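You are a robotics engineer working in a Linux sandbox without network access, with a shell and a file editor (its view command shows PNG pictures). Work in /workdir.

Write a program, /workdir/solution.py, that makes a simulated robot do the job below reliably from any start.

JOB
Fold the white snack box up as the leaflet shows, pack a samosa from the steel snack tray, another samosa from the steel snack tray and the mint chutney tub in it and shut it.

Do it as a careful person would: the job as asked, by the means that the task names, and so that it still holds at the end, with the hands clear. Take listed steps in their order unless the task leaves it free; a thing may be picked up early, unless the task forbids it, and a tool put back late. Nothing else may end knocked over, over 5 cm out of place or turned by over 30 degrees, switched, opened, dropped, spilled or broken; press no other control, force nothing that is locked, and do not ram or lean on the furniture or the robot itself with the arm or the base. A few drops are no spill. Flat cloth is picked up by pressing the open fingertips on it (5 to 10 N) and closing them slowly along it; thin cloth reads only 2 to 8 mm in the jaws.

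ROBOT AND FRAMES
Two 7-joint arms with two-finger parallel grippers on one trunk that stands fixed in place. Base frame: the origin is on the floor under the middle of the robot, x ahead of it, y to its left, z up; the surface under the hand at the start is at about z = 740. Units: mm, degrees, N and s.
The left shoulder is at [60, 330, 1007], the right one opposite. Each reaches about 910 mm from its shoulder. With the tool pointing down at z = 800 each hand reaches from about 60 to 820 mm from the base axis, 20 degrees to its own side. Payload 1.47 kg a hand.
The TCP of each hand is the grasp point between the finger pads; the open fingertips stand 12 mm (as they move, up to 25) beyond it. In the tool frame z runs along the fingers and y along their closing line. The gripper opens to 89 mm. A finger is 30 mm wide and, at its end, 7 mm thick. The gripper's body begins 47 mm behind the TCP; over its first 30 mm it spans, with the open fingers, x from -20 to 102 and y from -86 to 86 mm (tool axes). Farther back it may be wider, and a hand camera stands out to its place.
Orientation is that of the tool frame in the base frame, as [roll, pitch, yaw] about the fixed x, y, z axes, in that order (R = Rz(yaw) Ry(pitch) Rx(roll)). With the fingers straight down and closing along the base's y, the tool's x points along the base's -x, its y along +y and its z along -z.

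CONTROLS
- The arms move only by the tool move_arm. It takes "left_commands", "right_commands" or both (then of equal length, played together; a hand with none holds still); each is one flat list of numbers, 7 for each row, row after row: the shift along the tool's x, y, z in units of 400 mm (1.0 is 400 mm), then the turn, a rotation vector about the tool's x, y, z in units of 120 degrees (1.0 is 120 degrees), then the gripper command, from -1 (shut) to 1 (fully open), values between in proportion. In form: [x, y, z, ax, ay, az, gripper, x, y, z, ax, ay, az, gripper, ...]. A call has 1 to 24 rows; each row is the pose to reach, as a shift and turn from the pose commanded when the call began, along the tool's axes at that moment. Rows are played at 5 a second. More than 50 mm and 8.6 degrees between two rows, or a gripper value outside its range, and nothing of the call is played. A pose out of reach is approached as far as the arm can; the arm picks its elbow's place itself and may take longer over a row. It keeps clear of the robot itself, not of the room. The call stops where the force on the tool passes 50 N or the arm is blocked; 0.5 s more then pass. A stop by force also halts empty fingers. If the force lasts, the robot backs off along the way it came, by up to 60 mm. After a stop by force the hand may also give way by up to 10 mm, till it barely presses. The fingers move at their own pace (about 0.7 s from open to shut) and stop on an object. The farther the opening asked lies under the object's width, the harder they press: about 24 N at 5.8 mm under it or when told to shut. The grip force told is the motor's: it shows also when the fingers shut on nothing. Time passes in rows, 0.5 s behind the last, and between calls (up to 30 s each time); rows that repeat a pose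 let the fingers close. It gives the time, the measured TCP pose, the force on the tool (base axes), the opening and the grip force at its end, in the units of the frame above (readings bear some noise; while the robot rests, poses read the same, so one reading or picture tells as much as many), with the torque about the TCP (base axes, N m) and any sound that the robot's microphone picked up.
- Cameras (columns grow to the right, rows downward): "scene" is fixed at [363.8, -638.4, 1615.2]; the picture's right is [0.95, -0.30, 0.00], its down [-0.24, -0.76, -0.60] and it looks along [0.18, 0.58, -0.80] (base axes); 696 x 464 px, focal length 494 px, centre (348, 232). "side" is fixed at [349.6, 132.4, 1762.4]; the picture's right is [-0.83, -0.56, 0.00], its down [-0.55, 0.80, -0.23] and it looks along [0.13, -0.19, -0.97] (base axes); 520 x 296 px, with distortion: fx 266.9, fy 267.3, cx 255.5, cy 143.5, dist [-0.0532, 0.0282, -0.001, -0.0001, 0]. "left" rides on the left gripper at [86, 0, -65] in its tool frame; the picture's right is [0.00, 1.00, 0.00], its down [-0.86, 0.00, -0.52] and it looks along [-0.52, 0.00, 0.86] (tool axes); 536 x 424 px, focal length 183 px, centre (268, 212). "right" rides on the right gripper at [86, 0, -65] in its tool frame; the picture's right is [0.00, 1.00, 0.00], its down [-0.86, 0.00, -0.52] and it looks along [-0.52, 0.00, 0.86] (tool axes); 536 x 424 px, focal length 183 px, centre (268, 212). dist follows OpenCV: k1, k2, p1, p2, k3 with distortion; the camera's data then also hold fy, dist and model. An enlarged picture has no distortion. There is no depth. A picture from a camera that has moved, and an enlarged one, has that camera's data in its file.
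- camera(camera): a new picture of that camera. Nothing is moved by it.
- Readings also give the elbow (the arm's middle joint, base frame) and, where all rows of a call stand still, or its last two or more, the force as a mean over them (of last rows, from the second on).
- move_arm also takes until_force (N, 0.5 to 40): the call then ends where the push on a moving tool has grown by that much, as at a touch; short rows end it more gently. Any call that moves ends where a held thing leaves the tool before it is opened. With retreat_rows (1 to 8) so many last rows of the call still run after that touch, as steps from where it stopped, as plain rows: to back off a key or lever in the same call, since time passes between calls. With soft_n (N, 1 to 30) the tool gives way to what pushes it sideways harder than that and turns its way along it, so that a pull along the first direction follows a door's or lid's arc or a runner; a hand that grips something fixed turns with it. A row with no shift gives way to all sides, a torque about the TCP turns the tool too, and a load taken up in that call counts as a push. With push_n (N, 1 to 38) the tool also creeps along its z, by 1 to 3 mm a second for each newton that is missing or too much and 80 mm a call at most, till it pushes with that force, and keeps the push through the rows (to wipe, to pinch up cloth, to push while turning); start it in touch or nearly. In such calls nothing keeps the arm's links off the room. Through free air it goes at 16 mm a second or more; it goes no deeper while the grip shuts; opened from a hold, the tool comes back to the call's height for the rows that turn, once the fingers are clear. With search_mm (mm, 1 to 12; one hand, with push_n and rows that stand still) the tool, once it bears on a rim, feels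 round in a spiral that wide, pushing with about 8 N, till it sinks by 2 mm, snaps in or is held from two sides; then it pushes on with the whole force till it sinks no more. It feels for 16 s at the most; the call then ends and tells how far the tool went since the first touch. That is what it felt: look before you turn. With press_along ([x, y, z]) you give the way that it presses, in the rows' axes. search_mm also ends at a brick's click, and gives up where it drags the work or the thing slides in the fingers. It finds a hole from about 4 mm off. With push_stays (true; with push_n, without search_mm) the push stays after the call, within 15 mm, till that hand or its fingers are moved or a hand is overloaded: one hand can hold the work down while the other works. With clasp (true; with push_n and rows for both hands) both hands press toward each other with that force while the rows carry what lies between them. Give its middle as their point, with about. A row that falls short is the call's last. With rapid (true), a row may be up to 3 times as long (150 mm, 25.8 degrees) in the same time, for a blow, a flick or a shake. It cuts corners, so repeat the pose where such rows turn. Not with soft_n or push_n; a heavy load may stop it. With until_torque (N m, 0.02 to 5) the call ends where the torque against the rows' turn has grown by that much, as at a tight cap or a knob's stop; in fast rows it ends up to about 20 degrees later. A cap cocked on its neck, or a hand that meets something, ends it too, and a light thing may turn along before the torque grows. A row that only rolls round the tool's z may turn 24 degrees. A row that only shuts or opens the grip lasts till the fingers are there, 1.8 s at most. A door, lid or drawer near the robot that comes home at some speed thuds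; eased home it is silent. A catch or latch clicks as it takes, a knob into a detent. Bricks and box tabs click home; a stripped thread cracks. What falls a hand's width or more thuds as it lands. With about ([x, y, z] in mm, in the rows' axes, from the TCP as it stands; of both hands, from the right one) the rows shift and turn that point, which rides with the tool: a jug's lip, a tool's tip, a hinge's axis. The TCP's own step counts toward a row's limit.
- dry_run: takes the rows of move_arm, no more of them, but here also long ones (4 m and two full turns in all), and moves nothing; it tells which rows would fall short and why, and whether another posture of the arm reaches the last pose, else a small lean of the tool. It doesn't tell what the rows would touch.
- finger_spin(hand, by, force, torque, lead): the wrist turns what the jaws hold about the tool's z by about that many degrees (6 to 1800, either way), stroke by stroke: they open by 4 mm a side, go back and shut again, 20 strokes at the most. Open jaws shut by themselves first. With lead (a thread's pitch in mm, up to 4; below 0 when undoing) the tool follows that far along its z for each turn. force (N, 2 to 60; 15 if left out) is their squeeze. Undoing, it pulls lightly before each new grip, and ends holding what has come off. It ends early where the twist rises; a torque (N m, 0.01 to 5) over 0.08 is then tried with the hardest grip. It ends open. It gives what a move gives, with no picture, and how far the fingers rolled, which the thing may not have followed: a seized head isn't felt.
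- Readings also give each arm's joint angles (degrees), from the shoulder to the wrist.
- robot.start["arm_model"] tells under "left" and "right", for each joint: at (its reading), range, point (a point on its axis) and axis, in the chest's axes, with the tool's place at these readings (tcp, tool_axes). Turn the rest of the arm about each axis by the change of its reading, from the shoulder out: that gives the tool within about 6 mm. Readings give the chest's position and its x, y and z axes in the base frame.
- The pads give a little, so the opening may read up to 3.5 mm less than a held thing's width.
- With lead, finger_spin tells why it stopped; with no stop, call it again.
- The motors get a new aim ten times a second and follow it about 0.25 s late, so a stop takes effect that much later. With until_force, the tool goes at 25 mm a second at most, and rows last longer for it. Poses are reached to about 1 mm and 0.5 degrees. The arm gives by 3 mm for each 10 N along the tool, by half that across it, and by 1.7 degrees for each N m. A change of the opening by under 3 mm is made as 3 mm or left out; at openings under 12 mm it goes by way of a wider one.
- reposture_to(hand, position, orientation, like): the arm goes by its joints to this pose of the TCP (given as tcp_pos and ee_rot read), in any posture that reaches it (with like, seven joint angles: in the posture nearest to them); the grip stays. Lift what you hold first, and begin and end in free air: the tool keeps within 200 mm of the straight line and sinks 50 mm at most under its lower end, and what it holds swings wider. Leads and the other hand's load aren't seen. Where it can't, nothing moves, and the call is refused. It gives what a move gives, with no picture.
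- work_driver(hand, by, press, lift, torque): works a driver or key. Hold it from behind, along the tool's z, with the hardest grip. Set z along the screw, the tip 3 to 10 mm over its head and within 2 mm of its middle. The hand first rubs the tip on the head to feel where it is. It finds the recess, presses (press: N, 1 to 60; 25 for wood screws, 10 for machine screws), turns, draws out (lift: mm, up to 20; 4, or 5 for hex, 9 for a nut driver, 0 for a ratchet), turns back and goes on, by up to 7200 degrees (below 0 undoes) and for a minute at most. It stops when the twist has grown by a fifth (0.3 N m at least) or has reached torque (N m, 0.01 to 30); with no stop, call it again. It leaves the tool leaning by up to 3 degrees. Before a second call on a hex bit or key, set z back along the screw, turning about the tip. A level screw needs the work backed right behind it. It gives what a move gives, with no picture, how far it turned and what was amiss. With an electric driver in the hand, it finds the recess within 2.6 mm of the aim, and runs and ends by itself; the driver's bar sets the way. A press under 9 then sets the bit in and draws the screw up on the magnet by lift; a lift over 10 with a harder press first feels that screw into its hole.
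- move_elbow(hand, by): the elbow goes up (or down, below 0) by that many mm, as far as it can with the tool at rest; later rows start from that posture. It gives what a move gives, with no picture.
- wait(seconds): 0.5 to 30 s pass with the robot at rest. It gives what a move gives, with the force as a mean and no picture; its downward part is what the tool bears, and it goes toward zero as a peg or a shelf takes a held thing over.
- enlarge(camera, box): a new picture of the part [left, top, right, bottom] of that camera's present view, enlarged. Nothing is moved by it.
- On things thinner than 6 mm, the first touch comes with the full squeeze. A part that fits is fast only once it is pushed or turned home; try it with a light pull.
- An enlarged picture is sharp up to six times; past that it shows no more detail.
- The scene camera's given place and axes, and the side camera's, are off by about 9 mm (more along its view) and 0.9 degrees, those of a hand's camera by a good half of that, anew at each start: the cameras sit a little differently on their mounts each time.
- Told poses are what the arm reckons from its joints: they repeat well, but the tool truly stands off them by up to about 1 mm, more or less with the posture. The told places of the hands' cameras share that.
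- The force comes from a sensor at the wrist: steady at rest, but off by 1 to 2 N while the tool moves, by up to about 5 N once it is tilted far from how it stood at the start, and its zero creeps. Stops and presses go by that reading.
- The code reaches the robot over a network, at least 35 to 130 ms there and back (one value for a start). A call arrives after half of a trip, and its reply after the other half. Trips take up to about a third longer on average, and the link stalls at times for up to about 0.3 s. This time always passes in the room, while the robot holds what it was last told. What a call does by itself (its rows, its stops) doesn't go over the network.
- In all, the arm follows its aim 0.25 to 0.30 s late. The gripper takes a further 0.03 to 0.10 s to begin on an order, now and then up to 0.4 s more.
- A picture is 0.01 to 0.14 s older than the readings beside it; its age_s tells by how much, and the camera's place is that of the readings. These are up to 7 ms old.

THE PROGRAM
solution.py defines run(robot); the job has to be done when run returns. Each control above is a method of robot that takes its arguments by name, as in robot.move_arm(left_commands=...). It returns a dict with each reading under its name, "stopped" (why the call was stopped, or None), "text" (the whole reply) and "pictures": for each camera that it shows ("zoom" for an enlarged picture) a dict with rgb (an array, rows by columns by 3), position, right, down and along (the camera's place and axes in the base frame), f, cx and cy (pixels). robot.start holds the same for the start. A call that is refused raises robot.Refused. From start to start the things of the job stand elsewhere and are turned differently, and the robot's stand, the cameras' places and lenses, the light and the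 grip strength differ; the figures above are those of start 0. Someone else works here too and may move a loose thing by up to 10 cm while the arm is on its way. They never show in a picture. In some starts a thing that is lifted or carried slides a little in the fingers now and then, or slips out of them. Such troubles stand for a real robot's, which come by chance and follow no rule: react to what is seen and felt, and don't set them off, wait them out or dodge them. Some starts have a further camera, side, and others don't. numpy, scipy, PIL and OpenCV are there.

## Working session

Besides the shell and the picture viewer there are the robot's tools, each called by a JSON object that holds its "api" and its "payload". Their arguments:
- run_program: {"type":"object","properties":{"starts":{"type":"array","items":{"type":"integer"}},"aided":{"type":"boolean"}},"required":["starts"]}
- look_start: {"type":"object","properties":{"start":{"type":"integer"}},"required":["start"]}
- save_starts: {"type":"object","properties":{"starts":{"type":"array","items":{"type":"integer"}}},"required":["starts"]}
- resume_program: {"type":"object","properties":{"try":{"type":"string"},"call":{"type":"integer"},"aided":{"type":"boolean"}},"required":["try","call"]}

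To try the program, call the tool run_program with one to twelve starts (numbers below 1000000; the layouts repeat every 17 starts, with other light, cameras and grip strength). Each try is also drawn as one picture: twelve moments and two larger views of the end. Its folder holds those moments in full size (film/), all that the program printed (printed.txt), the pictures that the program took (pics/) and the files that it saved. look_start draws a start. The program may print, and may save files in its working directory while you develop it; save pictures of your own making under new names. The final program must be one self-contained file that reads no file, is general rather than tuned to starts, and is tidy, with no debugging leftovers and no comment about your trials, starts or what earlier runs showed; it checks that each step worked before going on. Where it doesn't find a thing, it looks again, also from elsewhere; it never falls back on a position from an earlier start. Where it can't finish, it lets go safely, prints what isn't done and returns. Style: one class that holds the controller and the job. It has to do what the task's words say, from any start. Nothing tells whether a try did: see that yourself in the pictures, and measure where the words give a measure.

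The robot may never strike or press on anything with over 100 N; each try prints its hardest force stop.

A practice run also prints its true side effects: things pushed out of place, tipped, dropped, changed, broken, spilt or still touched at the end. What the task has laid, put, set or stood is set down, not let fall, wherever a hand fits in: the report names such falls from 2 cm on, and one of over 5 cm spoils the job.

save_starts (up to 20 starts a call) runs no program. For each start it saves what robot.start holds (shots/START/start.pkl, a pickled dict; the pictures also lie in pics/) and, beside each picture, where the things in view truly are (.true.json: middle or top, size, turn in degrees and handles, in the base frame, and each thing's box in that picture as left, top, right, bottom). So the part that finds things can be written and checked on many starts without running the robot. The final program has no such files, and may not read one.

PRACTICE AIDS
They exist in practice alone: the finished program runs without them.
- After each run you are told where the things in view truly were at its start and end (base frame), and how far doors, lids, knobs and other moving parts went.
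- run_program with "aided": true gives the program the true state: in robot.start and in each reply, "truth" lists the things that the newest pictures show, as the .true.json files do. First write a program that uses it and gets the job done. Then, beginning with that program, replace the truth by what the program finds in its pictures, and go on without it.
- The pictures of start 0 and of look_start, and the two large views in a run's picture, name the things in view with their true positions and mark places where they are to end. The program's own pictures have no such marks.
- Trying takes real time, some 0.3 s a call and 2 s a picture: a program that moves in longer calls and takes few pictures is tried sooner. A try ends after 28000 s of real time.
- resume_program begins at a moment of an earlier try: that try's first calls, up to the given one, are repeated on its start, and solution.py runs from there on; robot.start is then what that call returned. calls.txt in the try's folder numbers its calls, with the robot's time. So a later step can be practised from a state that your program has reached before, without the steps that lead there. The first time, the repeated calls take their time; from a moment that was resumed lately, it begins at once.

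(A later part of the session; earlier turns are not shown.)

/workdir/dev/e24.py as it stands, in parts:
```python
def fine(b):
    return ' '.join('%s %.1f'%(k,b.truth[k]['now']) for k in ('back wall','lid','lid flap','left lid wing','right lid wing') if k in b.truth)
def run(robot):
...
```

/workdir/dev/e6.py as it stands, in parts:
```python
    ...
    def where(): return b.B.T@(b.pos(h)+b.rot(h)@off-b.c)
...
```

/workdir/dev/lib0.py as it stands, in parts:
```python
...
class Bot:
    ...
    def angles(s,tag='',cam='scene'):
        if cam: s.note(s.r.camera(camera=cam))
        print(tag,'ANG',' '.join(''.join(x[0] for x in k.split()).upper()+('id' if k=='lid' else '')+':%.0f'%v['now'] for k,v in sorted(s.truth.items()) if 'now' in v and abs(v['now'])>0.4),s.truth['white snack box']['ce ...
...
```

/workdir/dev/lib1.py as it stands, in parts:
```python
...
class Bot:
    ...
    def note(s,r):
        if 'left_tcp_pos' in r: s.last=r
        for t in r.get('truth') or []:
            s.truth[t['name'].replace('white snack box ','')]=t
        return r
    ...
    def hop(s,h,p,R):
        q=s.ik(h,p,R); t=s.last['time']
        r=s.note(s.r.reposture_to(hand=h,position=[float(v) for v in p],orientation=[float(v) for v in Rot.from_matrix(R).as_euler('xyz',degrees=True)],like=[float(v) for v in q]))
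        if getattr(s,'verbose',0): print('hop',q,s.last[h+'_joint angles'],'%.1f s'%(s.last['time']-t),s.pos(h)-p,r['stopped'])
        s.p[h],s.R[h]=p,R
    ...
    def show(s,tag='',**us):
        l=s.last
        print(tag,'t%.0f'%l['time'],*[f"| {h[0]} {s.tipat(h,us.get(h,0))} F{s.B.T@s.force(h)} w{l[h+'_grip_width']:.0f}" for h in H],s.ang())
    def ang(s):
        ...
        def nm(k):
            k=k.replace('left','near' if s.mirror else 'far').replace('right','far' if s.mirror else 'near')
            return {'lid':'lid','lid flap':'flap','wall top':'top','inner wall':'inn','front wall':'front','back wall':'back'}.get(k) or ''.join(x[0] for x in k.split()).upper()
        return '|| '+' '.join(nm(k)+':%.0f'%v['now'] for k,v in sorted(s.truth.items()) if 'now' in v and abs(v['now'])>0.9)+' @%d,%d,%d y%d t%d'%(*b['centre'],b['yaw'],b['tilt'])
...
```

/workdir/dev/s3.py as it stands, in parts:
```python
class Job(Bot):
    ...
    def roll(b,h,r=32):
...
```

View /workdir/v/a.png

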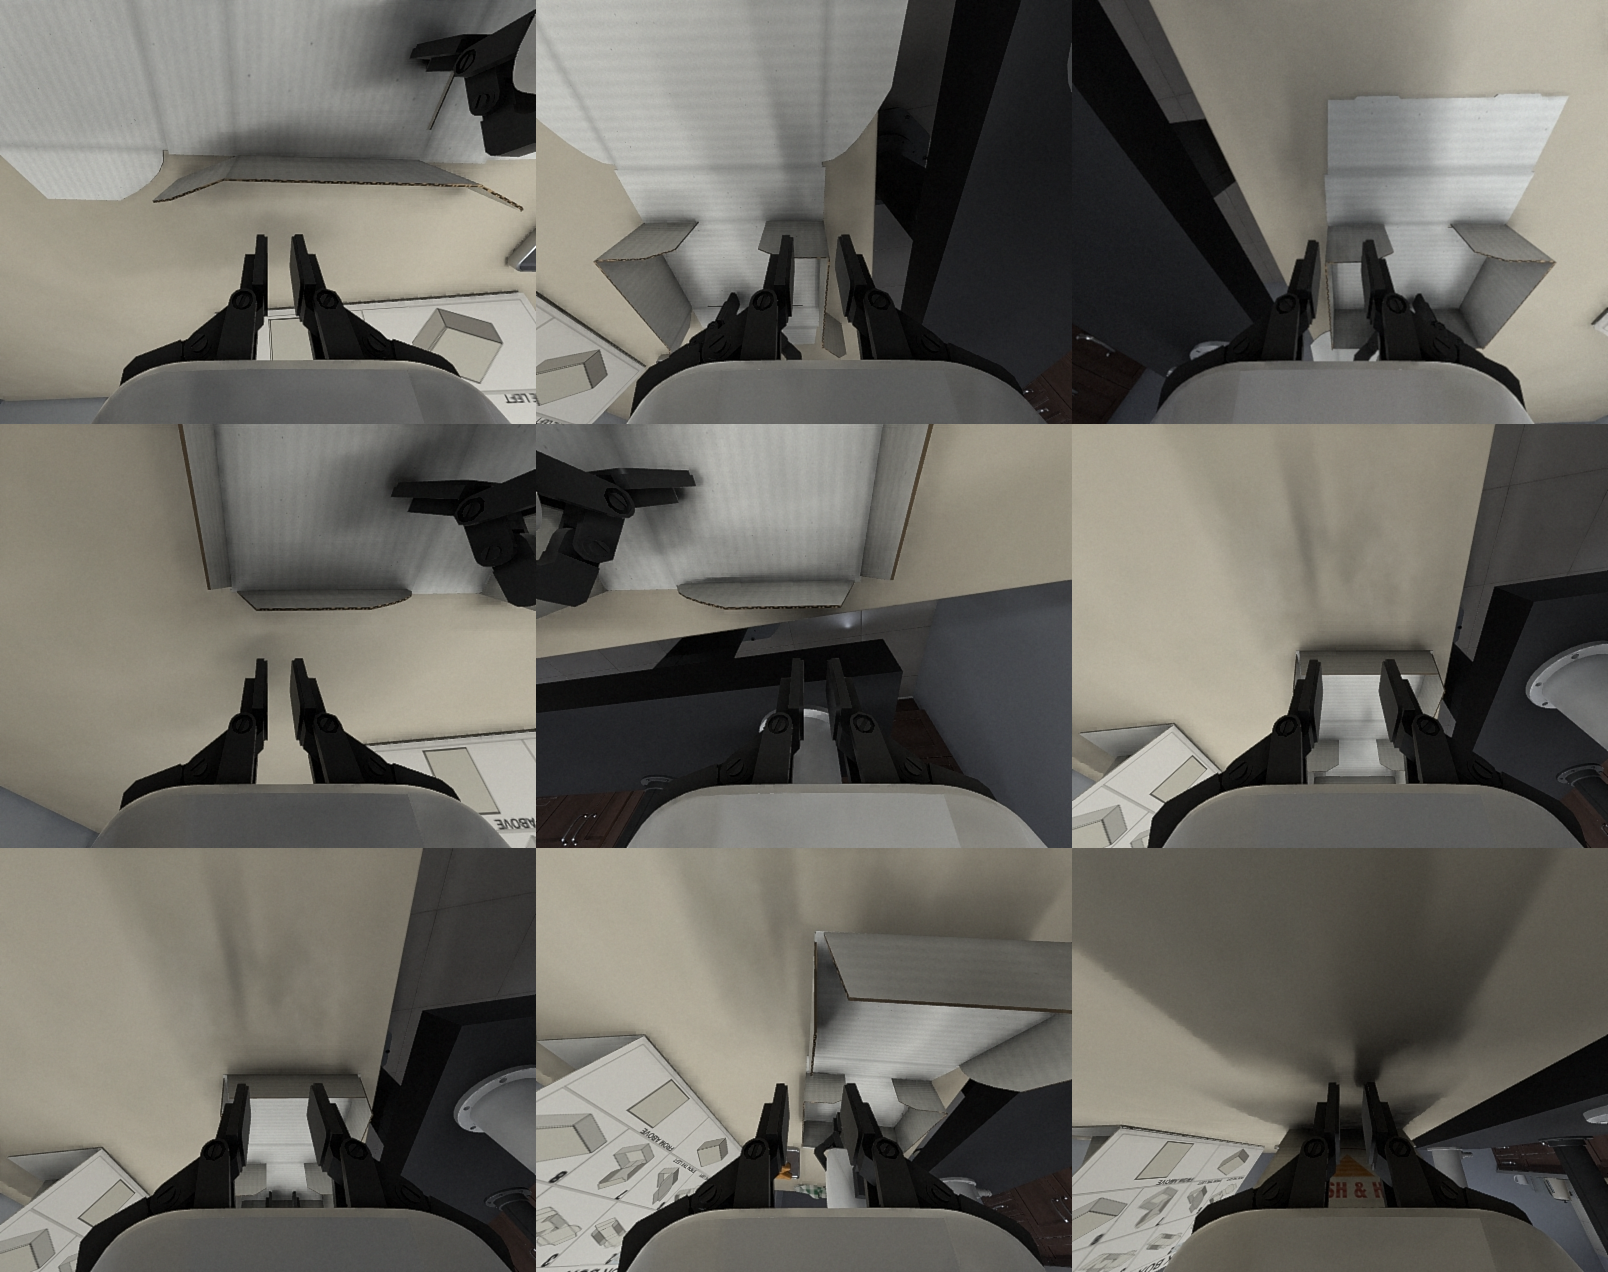

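```bash
mkdir -p /workdir/src; cd /workdir/src; cat > p1.py <<'E'
"""Fold a snack box from its flat blank, pack two samosas and a chutney tub in it, and shut it.

Lengths are in mm, angles in degrees and forces in N. The box frame has its origin on the counter
under the middle of the floor, x toward the robot, y toward the lid and z up. Headings in that
frame count from x toward y.
"""
from types import SimpleNamespace

import cv2
import numpy as np
from scipy import ndimage
from scipy.optimize import least_squares
from scipy.spatial.transform import Rotation

HANDS = ('left', 'right')
COUNTER = 740.0
UP = np.array([0.0, 0.0, 1.0])


def vec(*values):
    return np.array(values, float)


def unit(v):
    return v / np.linalg.norm(v, axis=-1, keepdims=True)


def cos(angle):
    return np.cos(np.radians(angle))


def sin(angle):
    return np.sin(np.radians(angle))


def wrap(angle):
    return (angle + 180) % 360 - 180


def way(angle):
    """The level unit vector with this heading."""
    return vec(cos(angle), sin(angle), 0)


def heading(v):
    return np.degrees(np.arctan2(v[1], v[0]))


def turn(axis, angle):
    return Rotation.from_rotvec(unit(np.asarray(axis, float)) * np.radians(angle)).as_matrix()


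def tip_length(opening):
    """How far the fingertips stand beyond the TCP; they swing forward as they close."""
    return np.sqrt(55 ** 2 - (opening / 2 - 9) ** 2) - 30


def blank_panels():
    """The flat blank: name -> (parent, point on the crease, heading away from it, outline)."""
    def whole(*half):
        return list(half) + [(-x, y) for x, y in reversed(half)]

    panels = {
        'floor': (None, (0, 0), 0, whole((96, -79.6), (96, 79.6))),
        'front wall': ('floor', (0, -79.6), -90, whole((96, -79.6), (96, -135.8))),
        'wall top': ('front wall', (0, -135.8), -90, whole((94, -135.8), (94, -140.5))),
        'inner wall': ('wall top', (0, -140.5), -90, whole(
            (94, -140.5), (91, -193.5), (69, -193.5), (67, -196.5), (37, -196.5), (35, -193.5))),
        'back wall': ('floor', (0, 79.6), 90, whole((96, 79.6), (96, 135.6))),
        'lid': ('back wall', (0, 135.6), 90, whole((92.5, 135.6), (92.5, 287))),
        'flap': ('lid', (0, 287), 90, whole((88, 287), (76, 337))),
    }
    ear = [(98, 77.2), (151, 77.2), (151, 115.8), (140.5, 135.8), (98, 135.8)]
    wing = [(92.5, 141), (100, 143), (112, 149), (123, 161), (135, 179), (142, 196), (142, 268), (92.5, 287)]
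    for name, sx in (('near', 1), ('far', -1)):
        side = [(96, -77.2), (152, -77.2), (152, 77.2), (96, 77.2)]
        panels[f'{name} side'] = ('floor', (96 * sx, 0), 90 - 90 * sx, [(x * sx, y) for x, y in side])
        panels[f'{name} wing'] = ('lid', (92.5 * sx, 0), 90 - 90 * sx, [(x * sx, y) for x, y in wing])
        for end, sy in (('back', 1), ('front', -1)):
            panels[f'{name} {end} ear'] = (f'{name} side', (0, 77.2 * sy), 90 * sy, [(x * sx, y * sy) for x, y in ear])
    return panels


PANELS = blank_panels()
NAMES = list(PANELS)

# What the pictures are fitted to: the box's x, y and yaw, each crease's angle, each camera's mounting error.
POSE = slice(0, 3)
CREASE = {name: 3 + i for i, name in enumerate(NAMES)}
MOUNT = {hand: slice(3 + len(NAMES) + 6 * i, 9 + len(NAMES) + 6 * i) for i, hand in enumerate(HANDS)}
STATE_SIZE = 15 + len(NAMES)


def panel_chart():
    """A map of the flat blank, two cells a mm, that holds each panel's number (-1 off the card)."""
    chart = np.full((1200, 1200), -1, np.int16)
    for i, name in enumerate(NAMES):
        cells = (np.array(PANELS[name][3]) + (300, 230)) * 2
        cv2.fillPoly(chart, [np.round(cells * 8).astype(np.int32)], i, shift=3)
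    return chart


CHART = panel_chart()


def panel_at(points):
    cells = np.clip(np.round((points[..., :2] + (300, 230)) * 2), 0, 1199).astype(int)
    return CHART[cells[..., 1], cells[..., 0]]


def edge_samples():
    """Points along every panel's outline, with the outward normal and whether the card is cut there."""
    rows = []
    for i, name in enumerate(NAMES):
        outline = np.array(PANELS[name][3], float)
        sense = np.sign(cv2.contourArea(outline.astype(np.float32), oriented=True))
        for a, b in zip(outline, np.roll(outline, -1, axis=0)):
            count = int(np.linalg.norm(b - a) / 6)
            dx, dy = unit(b - a) * sense
            rows += [(i, *(a + (b - a) * (k + 0.5) / count), 1, dy, -dx, 0) for k in range(count)]
    rows = np.array(rows)
    point, normal = rows[:, 1:4], rows[:, 4:7]
    return SimpleNamespace(panel=rows[:, 0].astype(int), point=point, normal=normal, cut=panel_at(point + 0.9 * normal) < 0)


EDGES = edge_samples()


def folded(state):
    """Each panel's rotation and shift from the flat blank to the box frame."""
    rotations, shifts = [np.eye(3)], [np.zeros(3)]
    for name in NAMES[1:]:
        parent, point, away, _ = PANELS[name]
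        i, pivot = NAMES.index(parent), vec(*point, 1)
        fold = turn(way(away - 90), state[CREASE[name]])
        rotations.append(rotations[i] @ fold)
        shifts.append(shifts[i] + rotations[i] @ (pivot - fold @ pivot))
    return np.array(rotations), np.array(shifts)


def pixels(image, uv):
    """The image's values at these (column, row) places, interpolated."""
    flat = uv.reshape(-1, 2).astype(np.float32)
    padded = np.resize(flat, (len(flat) // 512 + 1, 512, 2))
    values = cv2.remap(image, padded, None, cv2.INTER_LINEAR, borderMode=cv2.BORDER_REPLICATE)
    return values.reshape(-1, *image.shape[2:])[:len(flat)].reshape(*uv.shape[:-1], *image.shape[2:])


class Trouble(Exception):
    """A step could not be done."""


E
cat > p3.py <<'E'

    # ------------------------------------------------------------------ seeing the box

    def prepare(self, hand, picture):
        """A hand camera's picture with the maps that the searches use."""
        rgb = picture['rgb'].astype(np.float32)
        log = np.log(cv2.GaussianBlur(rgb, (0, 0), 0.6) + 12)
        grey = rgb.mean(axis=2)
        black = (grey < 0.3 * np.percentile(grey, 80)).astype(np.uint8)
        hidden = cv2.dilate(cv2.morphologyEx(black, cv2.MORPH_OPEN, np.ones((6, 6))), np.ones((7, 7)))
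        view = SimpleNamespace(
            hand=hand, rgb=rgb, log=log, warmth=log[..., 0] - log[..., 2], f=picture['f'],
            centre=vec(picture['cx'], picture['cy']) - 0.5, position=np.array(picture['position'], float),
            axes=np.array([picture['right'], picture['down'], picture['along']], float).T)
        palm = self.measured(hand)[0] + self.measured(hand)[1] @ vec(40, 0, -58)
        hidden[max(int(self.project(view, palm)[1]), 0):] = 1
        hidden[:3], hidden[-3:], hidden[:, :3], hidden[:, -3:] = 1, 1, 1, 1
        view.clear = (1 - hidden).astype(np.float32)
        return view

    def photograph(self, hand):
        reply = self.note(self.robot.camera(camera=hand))
        return self.prepare(hand, reply['pictures'][hand])

    def eye(self, view, state=None):
        """The camera's place and axes, corrected for its mounting error."""
        error = (self.state if state is None else state)[MOUNT[view.hand]]
        return view.position + view.axes @ error[:3], view.axes @ Rotation.from_rotvec(error[3:], degrees=True).as_matrix()

    def project(self, view, points, state=None):
        position, axes = self.eye(view, state)
        p = (points - position) @ axes
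        return np.where(p[..., 2:] > 20, p[..., :2] / np.maximum(p[..., 2:], 20) * view.f + view.centre, -50)

    def frame(self, state=None):
        """The box frame's origin and axes. It is left-handed where the lid lies to the left."""
        x, y, yaw = (self.state if state is None else state)[POSE]
        return vec(x, y, COUNTER), np.column_stack([way(yaw) * self.handedness, way(yaw + 90), UP])

    def placed(self, state):
        """Each panel's rotation and shift from the flat blank to the base frame."""
        origin, axes = self.frame(state)
        rotations, shifts = folded(state)
        return axes @ rotations, origin + shifts @ axes.T

    def edges_in(self, view, state):
        """The edge samples that this view should show: as a dark cut face, or as an outline."""
        rotations, shifts = self.placed(state)
        own = rotations[EDGES.panel]
        points = np.einsum('nij,nj->ni', own, EDGES.point) + shifts[EDGES.panel]
        normals, faces = np.einsum('nij,nj->ni', own, EDGES.normal), own[:, :, 2]
        eye = self.eye(view, state)[0]
        ranges = np.linalg.norm(points - eye, axis=1)
        rays = (points - eye) / ranges[:, None]
        across = unit(np.cross(np.cross(normals, faces), rays))
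        across *= np.sign(np.sum(across * normals, axis=1))[:, None]
        width = -2 * np.sum(normals * rays, axis=1) * view.f / ranges
        dark = EDGES.cut & (width > 1.1)
        toward = np.where(dark, 0, -np.sign(np.sum(faces * rays, axis=1)))[:, None]
        points = points + faces * toward

        def first_card(targets):
            lines = np.einsum('pji,nj->pni', rotations, unit(targets - eye))
            starts = np.einsum('pji,pj->pi', rotations, eye - shifts)[:, None]
            reach = (1 - starts[..., 2]) / (lines[..., 2] + 1e-9)
            hit = (panel_at(starts + reach[..., None] * lines) == np.arange(len(NAMES))[:, None]) & (reach > 0)
            return np.where(hit, reach, np.inf).min(axis=0)

        aside = across * (1.5 + 2 * ranges / view.f)[:, None]
        beyond, within = first_card(points + aside), first_card(points - aside)
        uv = self.project(view, points, state)
        shown = np.where(dark, np.minimum(beyond, first_card(points)) > ranges - 4, np.isinf(beyond) & (abs(within - ranges) < 15))
        shown &= pixels(view.clear, uv) > 0.99
        normal = unit(self.project(view, points + across, state)[shown] - uv[shown])
        return SimpleNamespace(
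            panel=EDGES.panel[shown], flat=(EDGES.point + UP * toward)[shown], point=points[shown], across=across[shown],
            uv=uv[shown], normal=normal, dark=dark[shown], width=width[shown], outline=(np.isinf(beyond) & np.isfinite(within))[shown])

    @staticmethod
    def response(view, edges, offsets):
        """How much the picture looks like each edge, at these offsets (pixels) along its normal."""
        along = edges.normal[:, None, ::-1] * (1, -1)

        def profile(shift):
            uv = edges.uv[:, None] + edges.normal[:, None] * (offsets + shift[:, None])[..., None]
            return np.mean([pixels(view.log, uv + along * k) for k in (-1.5, 0, 1.5)], axis=0)

        span = np.where(edges.dark, edges.width / 2 + 1.2, 0.9)
        before, middle, after = profile(-span), profile(0 * span), profile(span)
        valley = np.minimum(before, after)[..., 2] - middle[..., 2] + 0.2 * (before + after - 2 * middle)[..., 2]
        step = after - before
        step = np.hypot(step.mean(axis=2), step[..., 0] - step[..., 2])
        return np.where(edges.dark[:, None], valley / 0.2, step / 0.08)

    def search(self, view, span, spin, step):
        """Put the box where its outline best parts white card from the warmer counter; gives that share."""
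        edges = self.edges_in(view, self.state)
        keep = np.flatnonzero(edges.outline)
        if len(keep) < 12:
            return 0
        keep = keep[::len(keep) // 150 + 1]
        origin = self.frame()[0]
        probes = np.array([edges.point[keep] + edges.across[keep] * step * k for k in (0.8, -0.8)]) - origin
        warmth = cv2.GaussianBlur(view.warmth, (0, 0), 0.5 + step / 6)
        grid = np.arange(-span, span + 1e-6, step)
        shifts = np.array([(x, y, 0) for x in grid for y in grid])
        best = (-1, None)
        for angle in np.arange(-spin, spin + 1e-6, step * 0.4):
            uv = self.project(view, origin + (probes @ turn(UP, angle).T)[:, None] + shifts[None, :, None])
            outside, inside = pixels(warmth, uv)
            scores = np.mean(np.tanh((outside - inside) / 0.06) * pixels(view.clear, uv).min(axis=0), axis=1)
            best = max(best, (scores.max(), (*shifts[scores.argmax(), :2], angle)))
        self.state[POSE] += best[1]
        return best[0]

    def search_crease(self, view, name, angles):
        """Set a crease to the angle at which its panels' edges show best; gives their number that show."""
        moving = [i for i, other in enumerate(NAMES) if other == name or PANELS[other][0] == name]
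        state, scores = self.state.copy(), []
        for angle in angles:
            state[CREASE[name]] = angle
            edges = self.edges_in(view, state)
            strength = np.tanh(self.response(view, edges, vec(-1, 0, 1)).max(axis=1).clip(0) ** 2)
            scores.append(np.sum((strength - 0.3)[np.isin(edges.panel, moving)]))
        self.state[CREASE[name]] = angles[int(np.argmax(scores))]
        return max(scores)

    def fit(self, views, slack, radii=(5, 2.5, 1.5)):
        """Fit the state to the edges in the views; slack says how far each entry is thought to be off.

        Gives the share of the expected edge samples that were found, and how unsure each entry remains.
        """
        free, prior = np.flatnonzero(slack), self.state.copy()
        for radius in radii:
            offsets, matches, expected = np.arange(-radius, radius + 0.1, 0.25), [], 0
            for view in views:
                edges = self.edges_in(view, self.state)
                response = self.response(view, edges, offsets)
                peak = np.argmax(response * np.exp(-0.3 * (offsets / radius) ** 2), axis=1)
                found = (response[np.arange(len(peak)), peak] > 0.6) & (peak > 0) & (peak < len(offsets) - 1)
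                seen = edges.uv + edges.normal * offsets[peak, None]
                matches.append((view, edges.panel[found], edges.flat[found], edges.normal[found], seen[found]))
                expected += len(peak)

            def misses(values):
                state = prior.copy()
                state[free] = values
                rotations, shifts = self.placed(state)
                out = []
                for view, panel, flat, normal, seen in matches:
                    points = np.einsum('nij,nj->ni', rotations[panel], flat) + shifts[panel]
                    out.append(np.sum((self.project(view, points, state) - seen) * normal, axis=1) / (0.3 * radius + 0.3))
                return np.concatenate(out + [(values - prior[free]) / slack[free]])

            result = least_squares(misses, self.state[free], loss='cauchy', x_scale=slack[free], max_nfev=12)
            self.state[free] = result.x
        doubt = np.zeros(STATE_SIZE)
        doubt[free] = np.sqrt(np.diag(np.linalg.inv(result.jac.T @ result.jac + np.diag(1e-2 / slack[free] ** 2))))
        return np.sum(abs(result.fun[:-len(free)]) < 1.3) / max(expected, 40), doubt
E
cat > ../dev/off.py <<'E'
import sys,json,glob,time,cv2,numpy as np
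np.set_printoptions(precision=2,suppress=True,linewidth=200)
src=open('/workdir/src/p1.py').read()+'class Packer:\n'+open('/workdir/src/p3.py').read()
exec(src)
def load(f):
    c=json.load(open(f[:-4]+'.json')); c['rgb']=cv2.imread(f)[...,::-1].copy(); return c
class Off(Packer):
    def __init__(s): s.state=np.zeros(STATE_SIZE); s.handedness=1
    def measured(s,h): return s.tcp
    def view(s,f):
        c=load(f); h='left' if 'left' in f.split('/')[-1] else 'right'
        y=np.array(c['right']); x=-0.856*np.array(c['down'])-0.517*np.array(c['along']); R=np.column_stack([x,y,np.cross(x,y)])
        s.tcp=(np.array(c['position'])-R@[86,0,-65],R)
        return s.prepare(h,c)
    def draw(s,v,k=2):
        im=cv2.resize(v.rgb[...,::-1].astype(np.uint8),None,fx=k,fy=k,interpolation=cv2.INTER_CUBIC)
        im[cv2.resize(v.clear,None,fx=k,fy=k)<.5]//=2
        e=s.edges_in(v,s.state); r=s.response(v,e,vec(-.75,0,.75)).max(axis=1)
        for p,d,q in zip(e.uv,e.dark,r):
            cv2.circle(im,tuple(int(x) for x in np.round(((p+.5)*k-.5)*8)),10,((255,0,0) if d else (0,160,0)) if q>.6 else (0,0,255),-1,cv2.LINE_AA,3)
        return im
E
cat > ../dev/t1.py <<'E'
from off import *
TR={0:(499,-129,202),5:(509,-240,-20),6:(595,-82,186),7:(461,-237,173)}
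for st in TR:
    b=Off(); V=[b.view(f) for f in sorted(glob.glob(f'/workdir/runs/066_start{st}/pics/0*.png')) if '/000' not in f]
    t=time.time(); b.state[POSE]=480,-200,180
    s1=b.search(V[1],220,180,11); p1=b.state[POSE].copy(); s2=b.search(V[1],12,4.8,4); t1=time.time()-t
    sl=np.zeros(STATE_SIZE); sl[POSE]=20,20,5
    sl[MOUNT['right']]=5,5,5,.6,.6,.6
    q0=b.fit([V[1]],sl)[0]
    sl[MOUNT['left']]=5,5,5,.6,.6,.6
    q,d=b.fit(V,sl,(12,8,5,2.5,1.5))
    print(st,'%.2f %.2f'%(s1,s2),p1,'%.2f %.2f'%(q0,q),b.state[POSE]-TR[st],d[POSE],b.state[MOUNT['left']],b.state[MOUNT['right']],'%.1f %.1f s'%(t1,time.time()-t))
    for v in V:
        keep=b.state.copy(); sl=np.zeros(STATE_SIZE); sl[POSE]=5,5,2
        q,d=b.fit([v],sl); print('   ',v.hand,'%.2f'%q,b.state[POSE]-keep[POSE],d[POSE]); b.state=keep
    if st==7: cv2.imwrite('/workdir/v/a.png',np.hstack([b.draw(V[3]),b.draw(V[4])])[:,100:-100])
E
cd ../dev; python3 t1.py
```

```text
0 0.83 0.58 [ 491.  -123.   202.4] 0.92 0.92 [-0.4   0.01 -0.4 ] [0.06 0.07 0.02] [-0.71  0.22 -7.94 -0.17 -0.25 -0.32] [ 5.47 -0.15  9.6   0.38 -0.26  1.29] 2.1 2.7 s
    left 0.96 [ 0.57 -0.71  0.02] [0.19 0.23 0.07]
    right 0.94 [ 0.07  0.58 -0.04] [0.18 0.21 0.06]
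    left 0.96 [-0.03  0.06  0.14] [0.23 0.18 0.11]
    right 0.92 [-0.09 -0.05 -0.  ] [0.12 0.12 0.04]
    left 0.92 [-0.1   0.02 -0.09] [0.11 0.16 0.05]
    right 0.86 [ 0.22  0.14 -0.05] [0.32 0.24 0.1 ]
    left 0.94 [-0.11 -0.07 -0.11] [0.16 0.17 0.06]
    right 0.90 [-0.14 -0.18  0.12] [0.15 0.13 0.06]
5 0.81 0.76 [ 502.  -233.   338.8] 0.93 0.93 [ -1.38  -0.19 359.69] [0.07 0.07 0.02] [ 7.35  1.75  1.06  0.05 -0.41 -0.06] [ 6.04 -2.91 -3.34  0.16  0.25  0.19] 1.6 2.3 s
    left 0.92 [-0.09  0.23 -0.13] [0.25 0.22 0.06]
    right 0.94 [0.04 0.32 0.07] [0.18 0.21 0.06]
    left 0.88 [ 0.48 -0.33  0.1 ] [0.25 0.22 0.07]
    right 0.98 [ 0.05  0.26 -0.08] [0.13 0.17 0.05]
    left 0.90 [-0.24 -0.26 -0.03] [0.17 0.12 0.06]
    right 1.00 [0.15 0.01 0.03] [0.2  0.21 0.12]
    left 0.88 [0.26 0.28 0.11] [0.33 0.19 0.1 ]
    right 1.00 [-0.16 -0.15  0.07] [0.14 0.15 0.06]
6 0.88 0.74 [601.  -79.  184.8] 0.93 0.88 [-0.22 -0.84 -0.18] [0.07 0.09 0.02] [ 2.31  0.66 -0.72 -0.21 -0.43 -0.75] [ 0.97  1.1   2.07 -0.18  0.2  -0.48] 1.6 2.3 s
    left 0.96 [ 0.16  0.36 -0.01] [0.16 0.26 0.07]
    right 0.93 [ 0.02 -0.17  0.05] [0.18 0.21 0.06]
    left 0.95 [-0.04  1.7   0.19] [0.15 0.18 0.06]
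    right 0.90 [-0.05 -0.35 -0.09] [0.14 0.16 0.05]
    left 0.99 [-0.07  1.88 -0.03] [0.11 0.17 0.05]
    right 0.90 [ 0.27 -1.4  -0.01] [0.32 0.19 0.09]
    left 0.92 [-0.52  1.62 -0.21] [0.18 0.18 0.08]
    right 0.91 [ 0.52 -0.43 -0.02] [0.19 0.1  0.06]
7 0.70 0.41 [ 469.  -233.   171.6] 0.97 0.94 [-0.26  0.38 -0.51] [0.06 0.08 0.02] [-1.39 -5.66 -0.77 -0.24 -0.55 -0.3 ] [ 4.67  6.87 13.71  0.32 -0.23  0.21] 1.8 2.5 s
    left 0.99 [-0.12 -0.47  0.03] [0.24 0.24 0.11]
    right 0.98 [ 0.09 -0.01 -0.01] [0.16 0.22 0.06]
    left 0.97 [0.03 0.01 0.23] [0.18 0.18 0.07]
    right 0.90 [ 0.09  0.28 -0.04] [0.12 0.16 0.05]
    left 0.97 [-0.04  0.19 -0.13] [0.11 0.16 0.05]
    right 0.89 [ 0.38 -0.35 -0.1 ] [0.38 0.18 0.1 ]
    left 0.93 [-0.03 -0.08 -0.09] [0.18 0.19 0.08]
    right 0.91 [-0.19 -0.08  0.06] [0.17 0.21 0.06]
```

View /workdir/v/a.png

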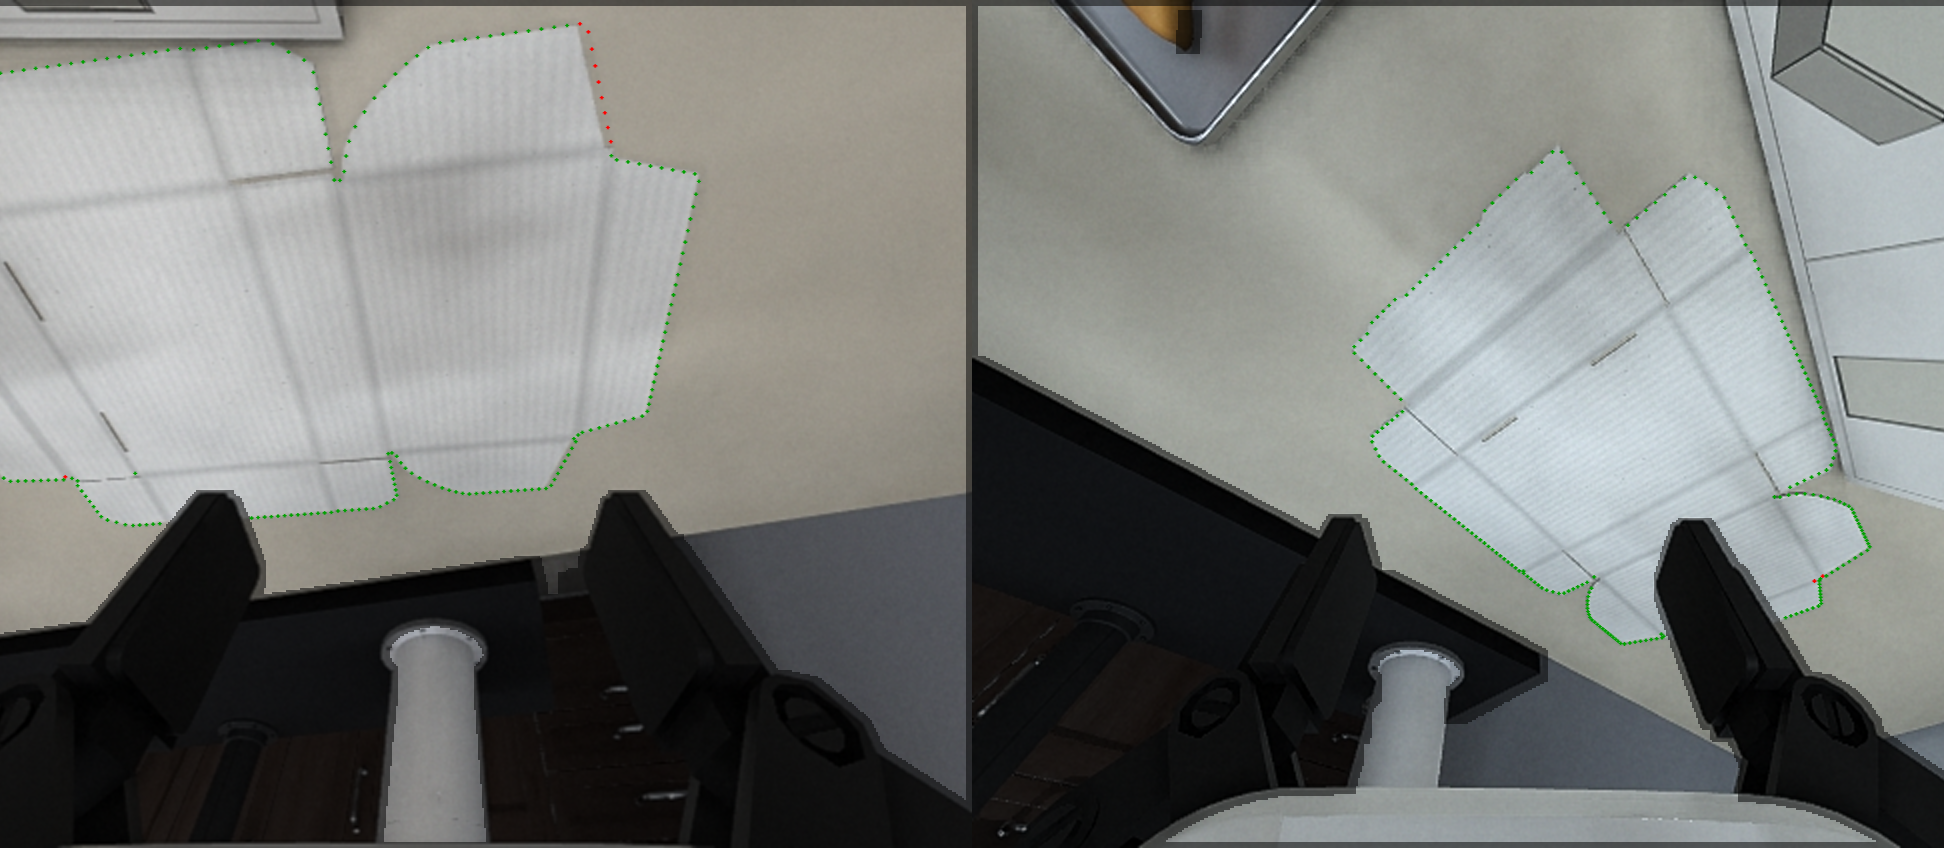

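```bash
cd /workdir/dev; cat > t2.py <<'E'
from off import *
import collections
TR={0:(499,-129,202),5:(509,-240,-20),6:(595,-82,186),7:(461,-237,173)}
acc=collections.defaultdict(list)
for st in TR:
    b=Off(); V=[b.view(f) for f in sorted(glob.glob(f'/workdir/runs/066_start{st}/pics/0*.png')) if '/000' not in f]
    b.state[POSE]=TR[st]
    sl=np.zeros(STATE_SIZE); sl[POSE]=2,2,1
    sl[MOUNT['right']]=sl[MOUNT['left']]=5,5,8,.6,.6,.6
    q,d=b.fit(V,sl,(12,8,5,2.5,1.5))
    for v in V[2:]:
        keep=b.state.copy(); sl=np.zeros(STATE_SIZE); sl[POSE]=5,5,2
        q,d=b.fit([v],sl)
        e=b.edges_in(v,b.state); off=np.arange(-3,3.1,.25); r=b.response(v,e,off); pk=r.argmax(1); ok=(r.max(1)>.8)&(pk>0)&(pk<len(off)-1)
        idx=[np.flatnonzero((abs(EDGES.point[:,:2]-f[:2]).max(1)<1e-6))[0] for f in e.flat]
        o,B=b.frame(); n=EDGES.normal[idx]@B.T
        sc=np.sum((b.project(v,e.point+n)-e.uv)*e.normal,1)
        for f,p,m,k,s,dk in zip(e.flat,e.panel,off[pk]/sc,ok,sc,e.dark):
            if k and s>.45: acc[(NAMES[p].replace('near ','').replace('far ',''),int(round(abs(f[0])/12)*12),int(round(f[1]/12)*12))].append(m)
        b.state=keep
last=None
for k in sorted(acc,key=lambda k:(k[0],k[2],k[1])):
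    if len(acc[k])<6: continue
    if k[0]!=last: print('\n',k[0],end=': '); last=k[0]
    print('(%d,%d)%+.1f'%(k[1],k[2],np.median(acc[k])),end=' ')
E
python3 t2.py
```

```text
 back ear: (156,84)-0.3 (156,96)-0.2 (156,108)+0.0 (144,120)+0.5 (96,132)+0.8 (108,132)+1.0 (120,132)+0.9 (132,132)+0.9 (144,132)+0.7 
 back wall: (96,132)-0.3 
 flap: (84,288)+1.1 (84,300)+0.9 (84,312)+0.8 (84,324)+0.8 (0,336)-0.2 (12,336)-0.2 (24,336)-0.2 (36,336)-0.2 (48,336)-0.2 (60,336)-0.2 (72,336)+0.0 
 front ear: (96,-132)+0.4 (108,-132)+0.4 (120,-132)+0.4 (132,-132)+0.3 (144,-132)+0.2 (144,-120)+0.0 (156,-108)-0.4 (156,-96)-0.4 (156,-84)-0.5 
 front wall: (96,-132)-2.8 
 inner wall: (0,-192)+0.5 (12,-192)+0.4 (24,-192)+0.4 (36,-192)+0.0 (48,-192)-0.5 (60,-192)-0.5 (72,-192)+0.6 (84,-192)+0.4 (96,-192)-0.2 (96,-180)+0.0 (96,-168)+0.0 (96,-156)+0.0 (96,-144)-0.3 
 lid: (96,144)+0.0 (84,288)+0.9 (96,288)+0.5 
 side: (156,-72)+0.0 (156,-60)+0.0 (156,-48)+0.0 (156,-36)+0.0 (156,-24)+0.0 (156,-12)+0.0 (156,0)+0.0 (156,12)+0.0 (156,24)+0.0 (156,36)+0.0 (156,48)+0.0 (156,60)+0.0 (156,72)+0.0 
 wing: (96,144)+1.1 (108,144)+0.9 (120,156)+0.2 (120,168)+0.0 (132,168)-0.1 (132,180)-0.4 (144,192)+0.0 (144,204)-0.2 (144,216)-0.3 (144,228)-0.2 (144,240)+0.0 (144,252)-0.2 (144,264)-0.6 (108,276)-3.4 (120,276)-3.4 (132,276)-3.7 (96,288)-2.8 
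```

```bash
cd /workdir/src; python3 - <<'E'
s=open('p1.py').read()
s=s.replace("(94, -140.5), (91, -193.5), (69, -193.5), (67, -196.5), (37, -196.5), (35, -193.5)","(94, -140.5), (91, -193.8), (69, -193.8), (67, -196), (37, -196), (35, -193.8)")
s=s.replace("whole((88, 287), (76, 337))","whole((89, 287), (76.8, 336.8))")
s=s.replace("[(98, 77.2), (151, 77.2), (151, 115.8), (140.5, 135.8), (98, 135.8)]","[(98, 77.2), (150.7, 77.2), (150.7, 116.3), (140.5, 136.3), (98, 136.3)]")
s=s.replace("[(92.5, 141), (100, 143), (112, 149), (123, 161), (135, 179), (142, 196), (142, 268), (92.5, 287)]","[(92.5, 140), (100, 142), (112, 148.5), (123, 161), (135, 179), (141.8, 196), (141.8, 264.2), (92.5, 283.7)]")
open('p1.py','w').write(s)
E
cd ..; python3 - <<'E'
import cv2,numpy as np,glob
ims=[]
for st in (0,5,6,7):
    a=cv2.imread(f'runs/066_start{st}/pics/004_left.png'); b=cv2.imread(f'runs/066_start{st}/pics/005_right.png')
    ims.append(np.vstack([a[:340],b[:340]]))
cv2.imwrite('v/a.png',np.vstack([np.hstack(ims[:2]),np.hstack(ims[2:])]))
E
```

```text
(no output)
```

View /workdir/v/a.png

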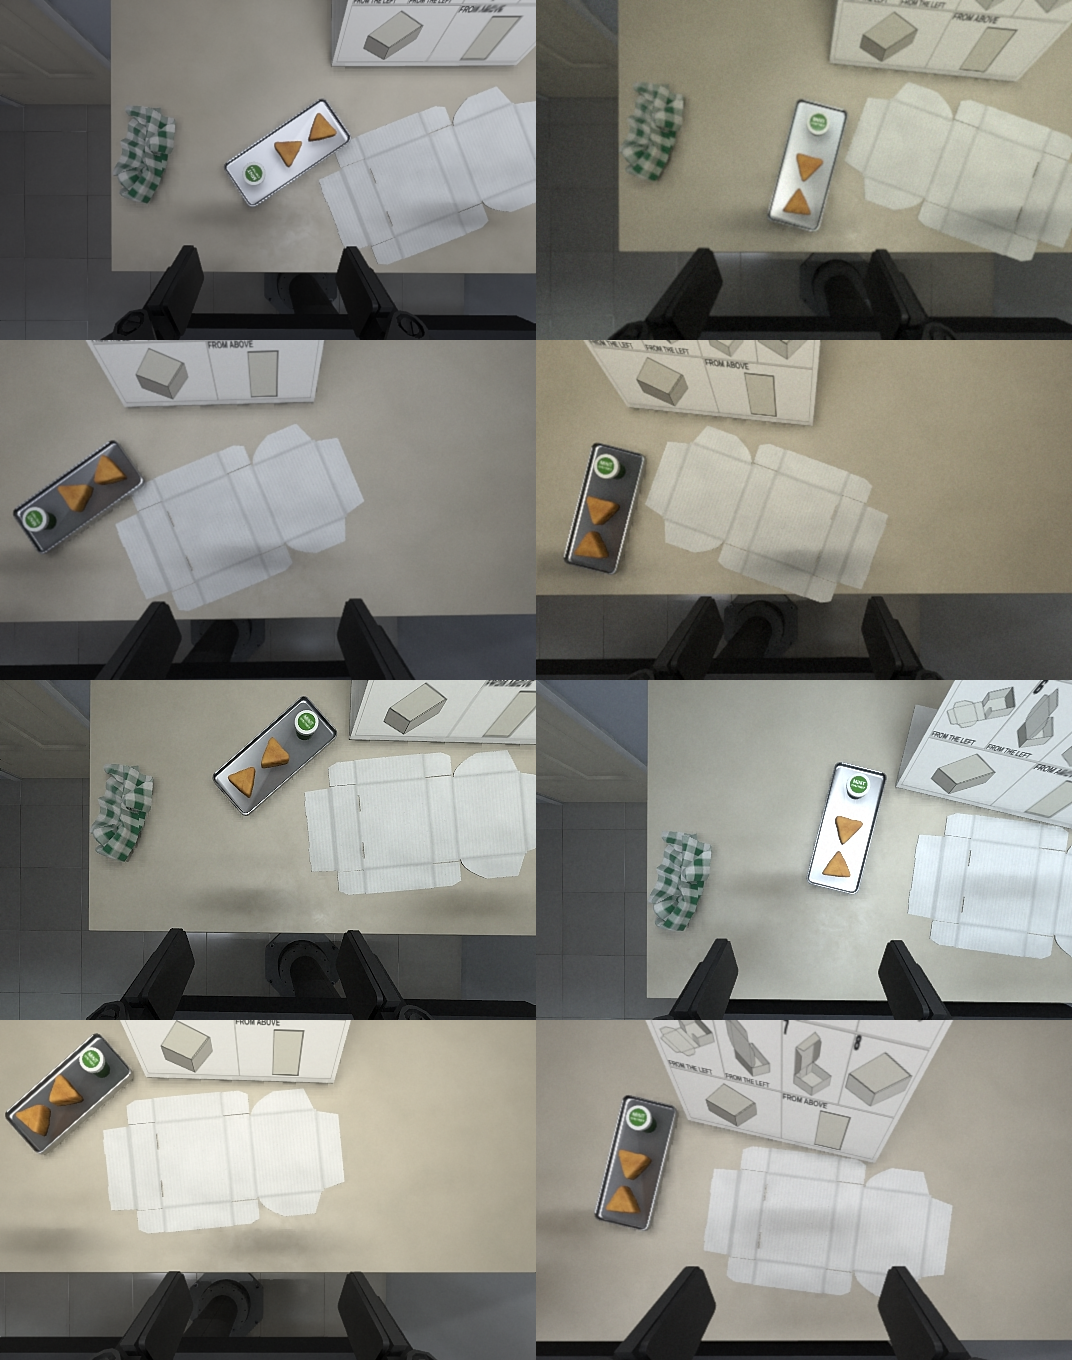

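```bash
cd /workdir/src; python3 - <<'E'
import pickle
d=pickle.load(open('../shots/3/start.pkl','rb'))
print([k for k in d]); print(d['text'][:1500]); print(d['arm_model']['left']['point'][0],d['chest position'])
for s in range(17):
    d=pickle.load(open(f'../shots/{s}/start.pkl','rb'))
    print(s,d['left_joint angles'],d['right_joint angles'],d['left_tcp_pos'],d['right_tcp_pos'],d['chest position'],d['arm_model']['left']['point'][0],d['pictures']['left']['f'],d['pictures']['right']['f'],d['pictures']['left']['rgb'].shape,'dist' in d['pictures']['left'])
E
```

```text
['stopped', 'text', 'time', 'left_tcp_pos', 'left_ee_rot', 'left_force', 'left_torque', 'left_grip_width', 'left_grip_force', 'left_joint angles', 'left_elbow', 'right_tcp_pos', 'right_ee_rot', 'right_force', 'right_torque', 'right_grip_width', 'right_grip_force', 'right_joint angles', 'right_elbow', 'chest position', 'chest axes', 'pictures', 'arm_model']
time: 0.0
left_tcp_pos: [424.1, 184.4, 1002.3]
left_ee_rot: [180.0, 0.0, -179.9]
left_force: [0.0, 0.0, 0.0]
left_torque: [0.0, 0.0, 0.0]
left_grip_width: 88.8
left_grip_force: 0.0
left_joint angles: [38.5, -16.7, -15.0, 127.6, -4.5, 68.6, -154.2]
left_elbow: [40.9, 363.0, 1302.0]
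right_tcp_pos: [441.3, -140.5, 997.5]
right_ee_rot: [-180.0, 0.0, 179.9]
right_force: [0.0, 0.0, 0.0]
right_torque: [0.0, 0.0, 0.0]
right_grip_width: 88.8
right_grip_force: 0.0
right_joint angles: [67.0, -12.1, -37.6, 122.0, -8.0, 67.9, -146.9]
right_elbow: [81.9, -362.0, 1302.0]
chest position: [-0.0, -0.0, 1007.0]
chest axes: [[1.0, 0.0004, 0.0], [-0.0004, 1.0, 0.0], [0.0, 0.0, 1.0]]
[60.0, 330.0, 0.0] [-0.0, -0.0, 1007.0]
0 [67.4, -24.0, -45.8, 116.1, -17.1, 81.6, -153.3] [82.6, -23.9, -50.4, 122.2, -18.9, 74.5, -140.1] [451.8, 251.8, 1065.9] [430.8, -168.2, 1020.6] [-0.1, -0.1, 1007.0] [60.0, 330.0, 0.0] 183.4 183.4 (424, 536, 3) False
1 [31.8, -6.6, -2.6, 114.6, -0.3, 71.9, -150.7] [108.6, -37.9, -86.0, 98.3, -37.9, 85.8, -153.1] [448.2, 114.1, 1024.4] [564.5, -333.0, 1030.5] [-0.1, -0.0, 1007.0] [60.0, 330.0, 0.0] 183.4 183.4 (424, 536, 3) False
2 [-85.3, -22.1, 64.4, 119.8, 21.0, 71.4, 150.4] [37.8, -6.5, 4.0, 105.8, 0.5, 80.7, -138.3] [481.6, 422.6, 999.0] [390.3, -31.3, 1078.3] [0.1, -0.1, 1007.1] [60.0, 330.0, 0.0] 183.4 183.4 (424, 536, 3) False
3 [38.5, -16.7, -15.0, 127.6, -4.5, 68.6, -154.2] [67.0, -12.1, -37.6, 122.0, -8.0, 67.9, -146.9] [424.1, 184.4, 1002.3] [441.3, -140.5, 997.5] [-0.0, -0.0, 1007.0] [60.0, 330.0, 0.0] 183.4 183.4 (424, 536, 3) False
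4 [38.6, -18.4, -15.4, 125.0, -5.0, 73.0, -154.6] [78.9, -15.7, -59.3, 123.1, -14.8, 65.8, -153.2] [421.0, 192.0, 1027.3] [477.0, -219.7, 977.7] [-0.1, 0.1, 1006.9] [60.0, 330.0, 0.0] 183.4 183.4 (424, 536, 3) False
5 [34.0, -16.6, -16.3, 127.4, -5.0, 68.6, -159.8] [83.5, -18.5, -52.7, 124.7, -15.8, 67.7, -141.5] [438.6, 222.6, 1002.5] [437.3, -151.6, 986.7] [-0.1, 0.2, 1007.0] [60.0, 330.0, 0.0] 183.4 183.4 (424, 536, 3) False
6 [75.2, -30.1, -52.6, 124.8, -24.3, 76.0, -147.0] [50.2, -16.5, -12.1, 117.7, -3.5, 78.5, -140.7] [444.1, 251.6, 1015.1] [380.2, -96.3, 1063.5] [-0.1, 0.1, 1007.0] [60.0, 330.0, 0.0] 183.4 183.4 (424, 536, 3) False
7 [44.3, -18.0, -7.7, 118.1, -2.4, 79.7, -142.6] [82.4, -15.6, -67.4, 119.9, -15.7, 67.1, -158.0] [376.4, 107.3, 1070.1] [497.8, -257.2, 982.9] [-0.0, 0.2, 1007.0] [60.0, 330.0, 0.0] 183.4 183.4 (424, 536, 3) False
8 [30.8, -21.3, -18.4, 128.6, -7.0, 71.8, -164.2] [-58.3, 36.2, 89.6, 106.9, -37.6, 76.3, -138.3] [429.0, 268.7, 1017.7] [544.0, -204.2, 974.7] [0.0, 0.0, 1007.2] [60.0, 330.0, 0.0] 183.4 183.4 (424, 536, 3) False
9 [37.3, -22.7, -15.7, 123.1, -6.1, 78.8, -156.1] [47.0, -8.8, -17.9, 115.9, -2.8, 72.5, -149.9] [409.3, 215.9, 1059.4] [445.0, -126.6, 1028.4] [-0.0, -0.0, 1007.1] [60.0, 330.0, 0.0] 183.4 183.4 (424, 536, 3) False
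10 [63.2, -33.8, -53.7, 129.6, -27.8, 74.0, -157.0] [26.1, -4.6, 4.2, 112.0, 0.3, 72.6, -149.8] [440.4, 339.7, 992.2] [452.1, -99.2, 1027.8] [0.1, 0.1, 1006.9] [60.0, 330.0, 0.0] 183.4 183.4 (424, 536, 3) False
11 [29.1, 0.0, 4.5, 108.5, 0.0, 71.5, -146.4] [74.5, -36.8, -54.3, 129.4, -30.0, 76.2, -145.7] [458.1, 65.9, 1017.9] [433.7, -279.4, 996.6] [0.1, 0.2, 1006.9] [60.0, 330.0, 0.0] 183.4 183.4 (424, 536, 3) False
12 [60.6, -28.6, -33.1, 119.9, -15.3, 84.8, -147.9] [30.2, -4.0, 0.1, 116.8, 0.1, 67.1, -149.7] [405.0, 224.2, 1082.5] [451.8, -100.7, 994.5] [-0.1, 0.1, 1007.0] [60.0, 330.0, 0.0] 183.4 183.4 (424, 536, 3) False
13 [39.7, -14.4, -13.8, 116.1, -3.5, 78.0, -152.9] [-71.4, 19.6, 91.0, 112.9, -21.1, 68.7, -152.3] [432.3, 164.7, 1060.9] [527.2, -234.1, 980.1] [0.1, 0.1, 1007.1] [60.0, 330.0, 0.0] 183.4 183.4 (424, 536, 3) False
14 [51.5, -35.6, -28.5, 125.2, -16.1, 87.1, -151.5] [84.9, -24.0, -49.9, 114.8, -18.4, 81.6, -139.6] [377.6, 267.7, 1081.8] [432.5, -164.1, 1064.6] [0.1, -0.0, 1006.9] [60.0, 330.0, 0.0] 183.4 183.4 (424, 536, 3) False
15 [-44.4, -14.9, -3.1, 124.0, -0.8, 70.9, 132.8] [83.4, -18.2, -50.3, 117.6, -14.4, 74.7, -141.7] [328.4, 627.0, 1017.6] [439.4, -144.7, 1031.0] [0.0, -0.1, 1007.1] [60.0, 330.0, 0.0] 183.4 183.4 (424, 536, 3) False
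16 [39.5, -14.1, -14.0, 121.9, -3.6, 71.9, -153.0] [82.8, -22.6, -50.5, 121.5, -18.1, 74.2, -140.4] [432.1, 165.2, 1023.0] [432.9, -163.4, 1020.6] [-0.0, 0.1, 1007.0] [60.0, 330.0, 0.0] 183.4 183.4 (424, 536, 3) False
```

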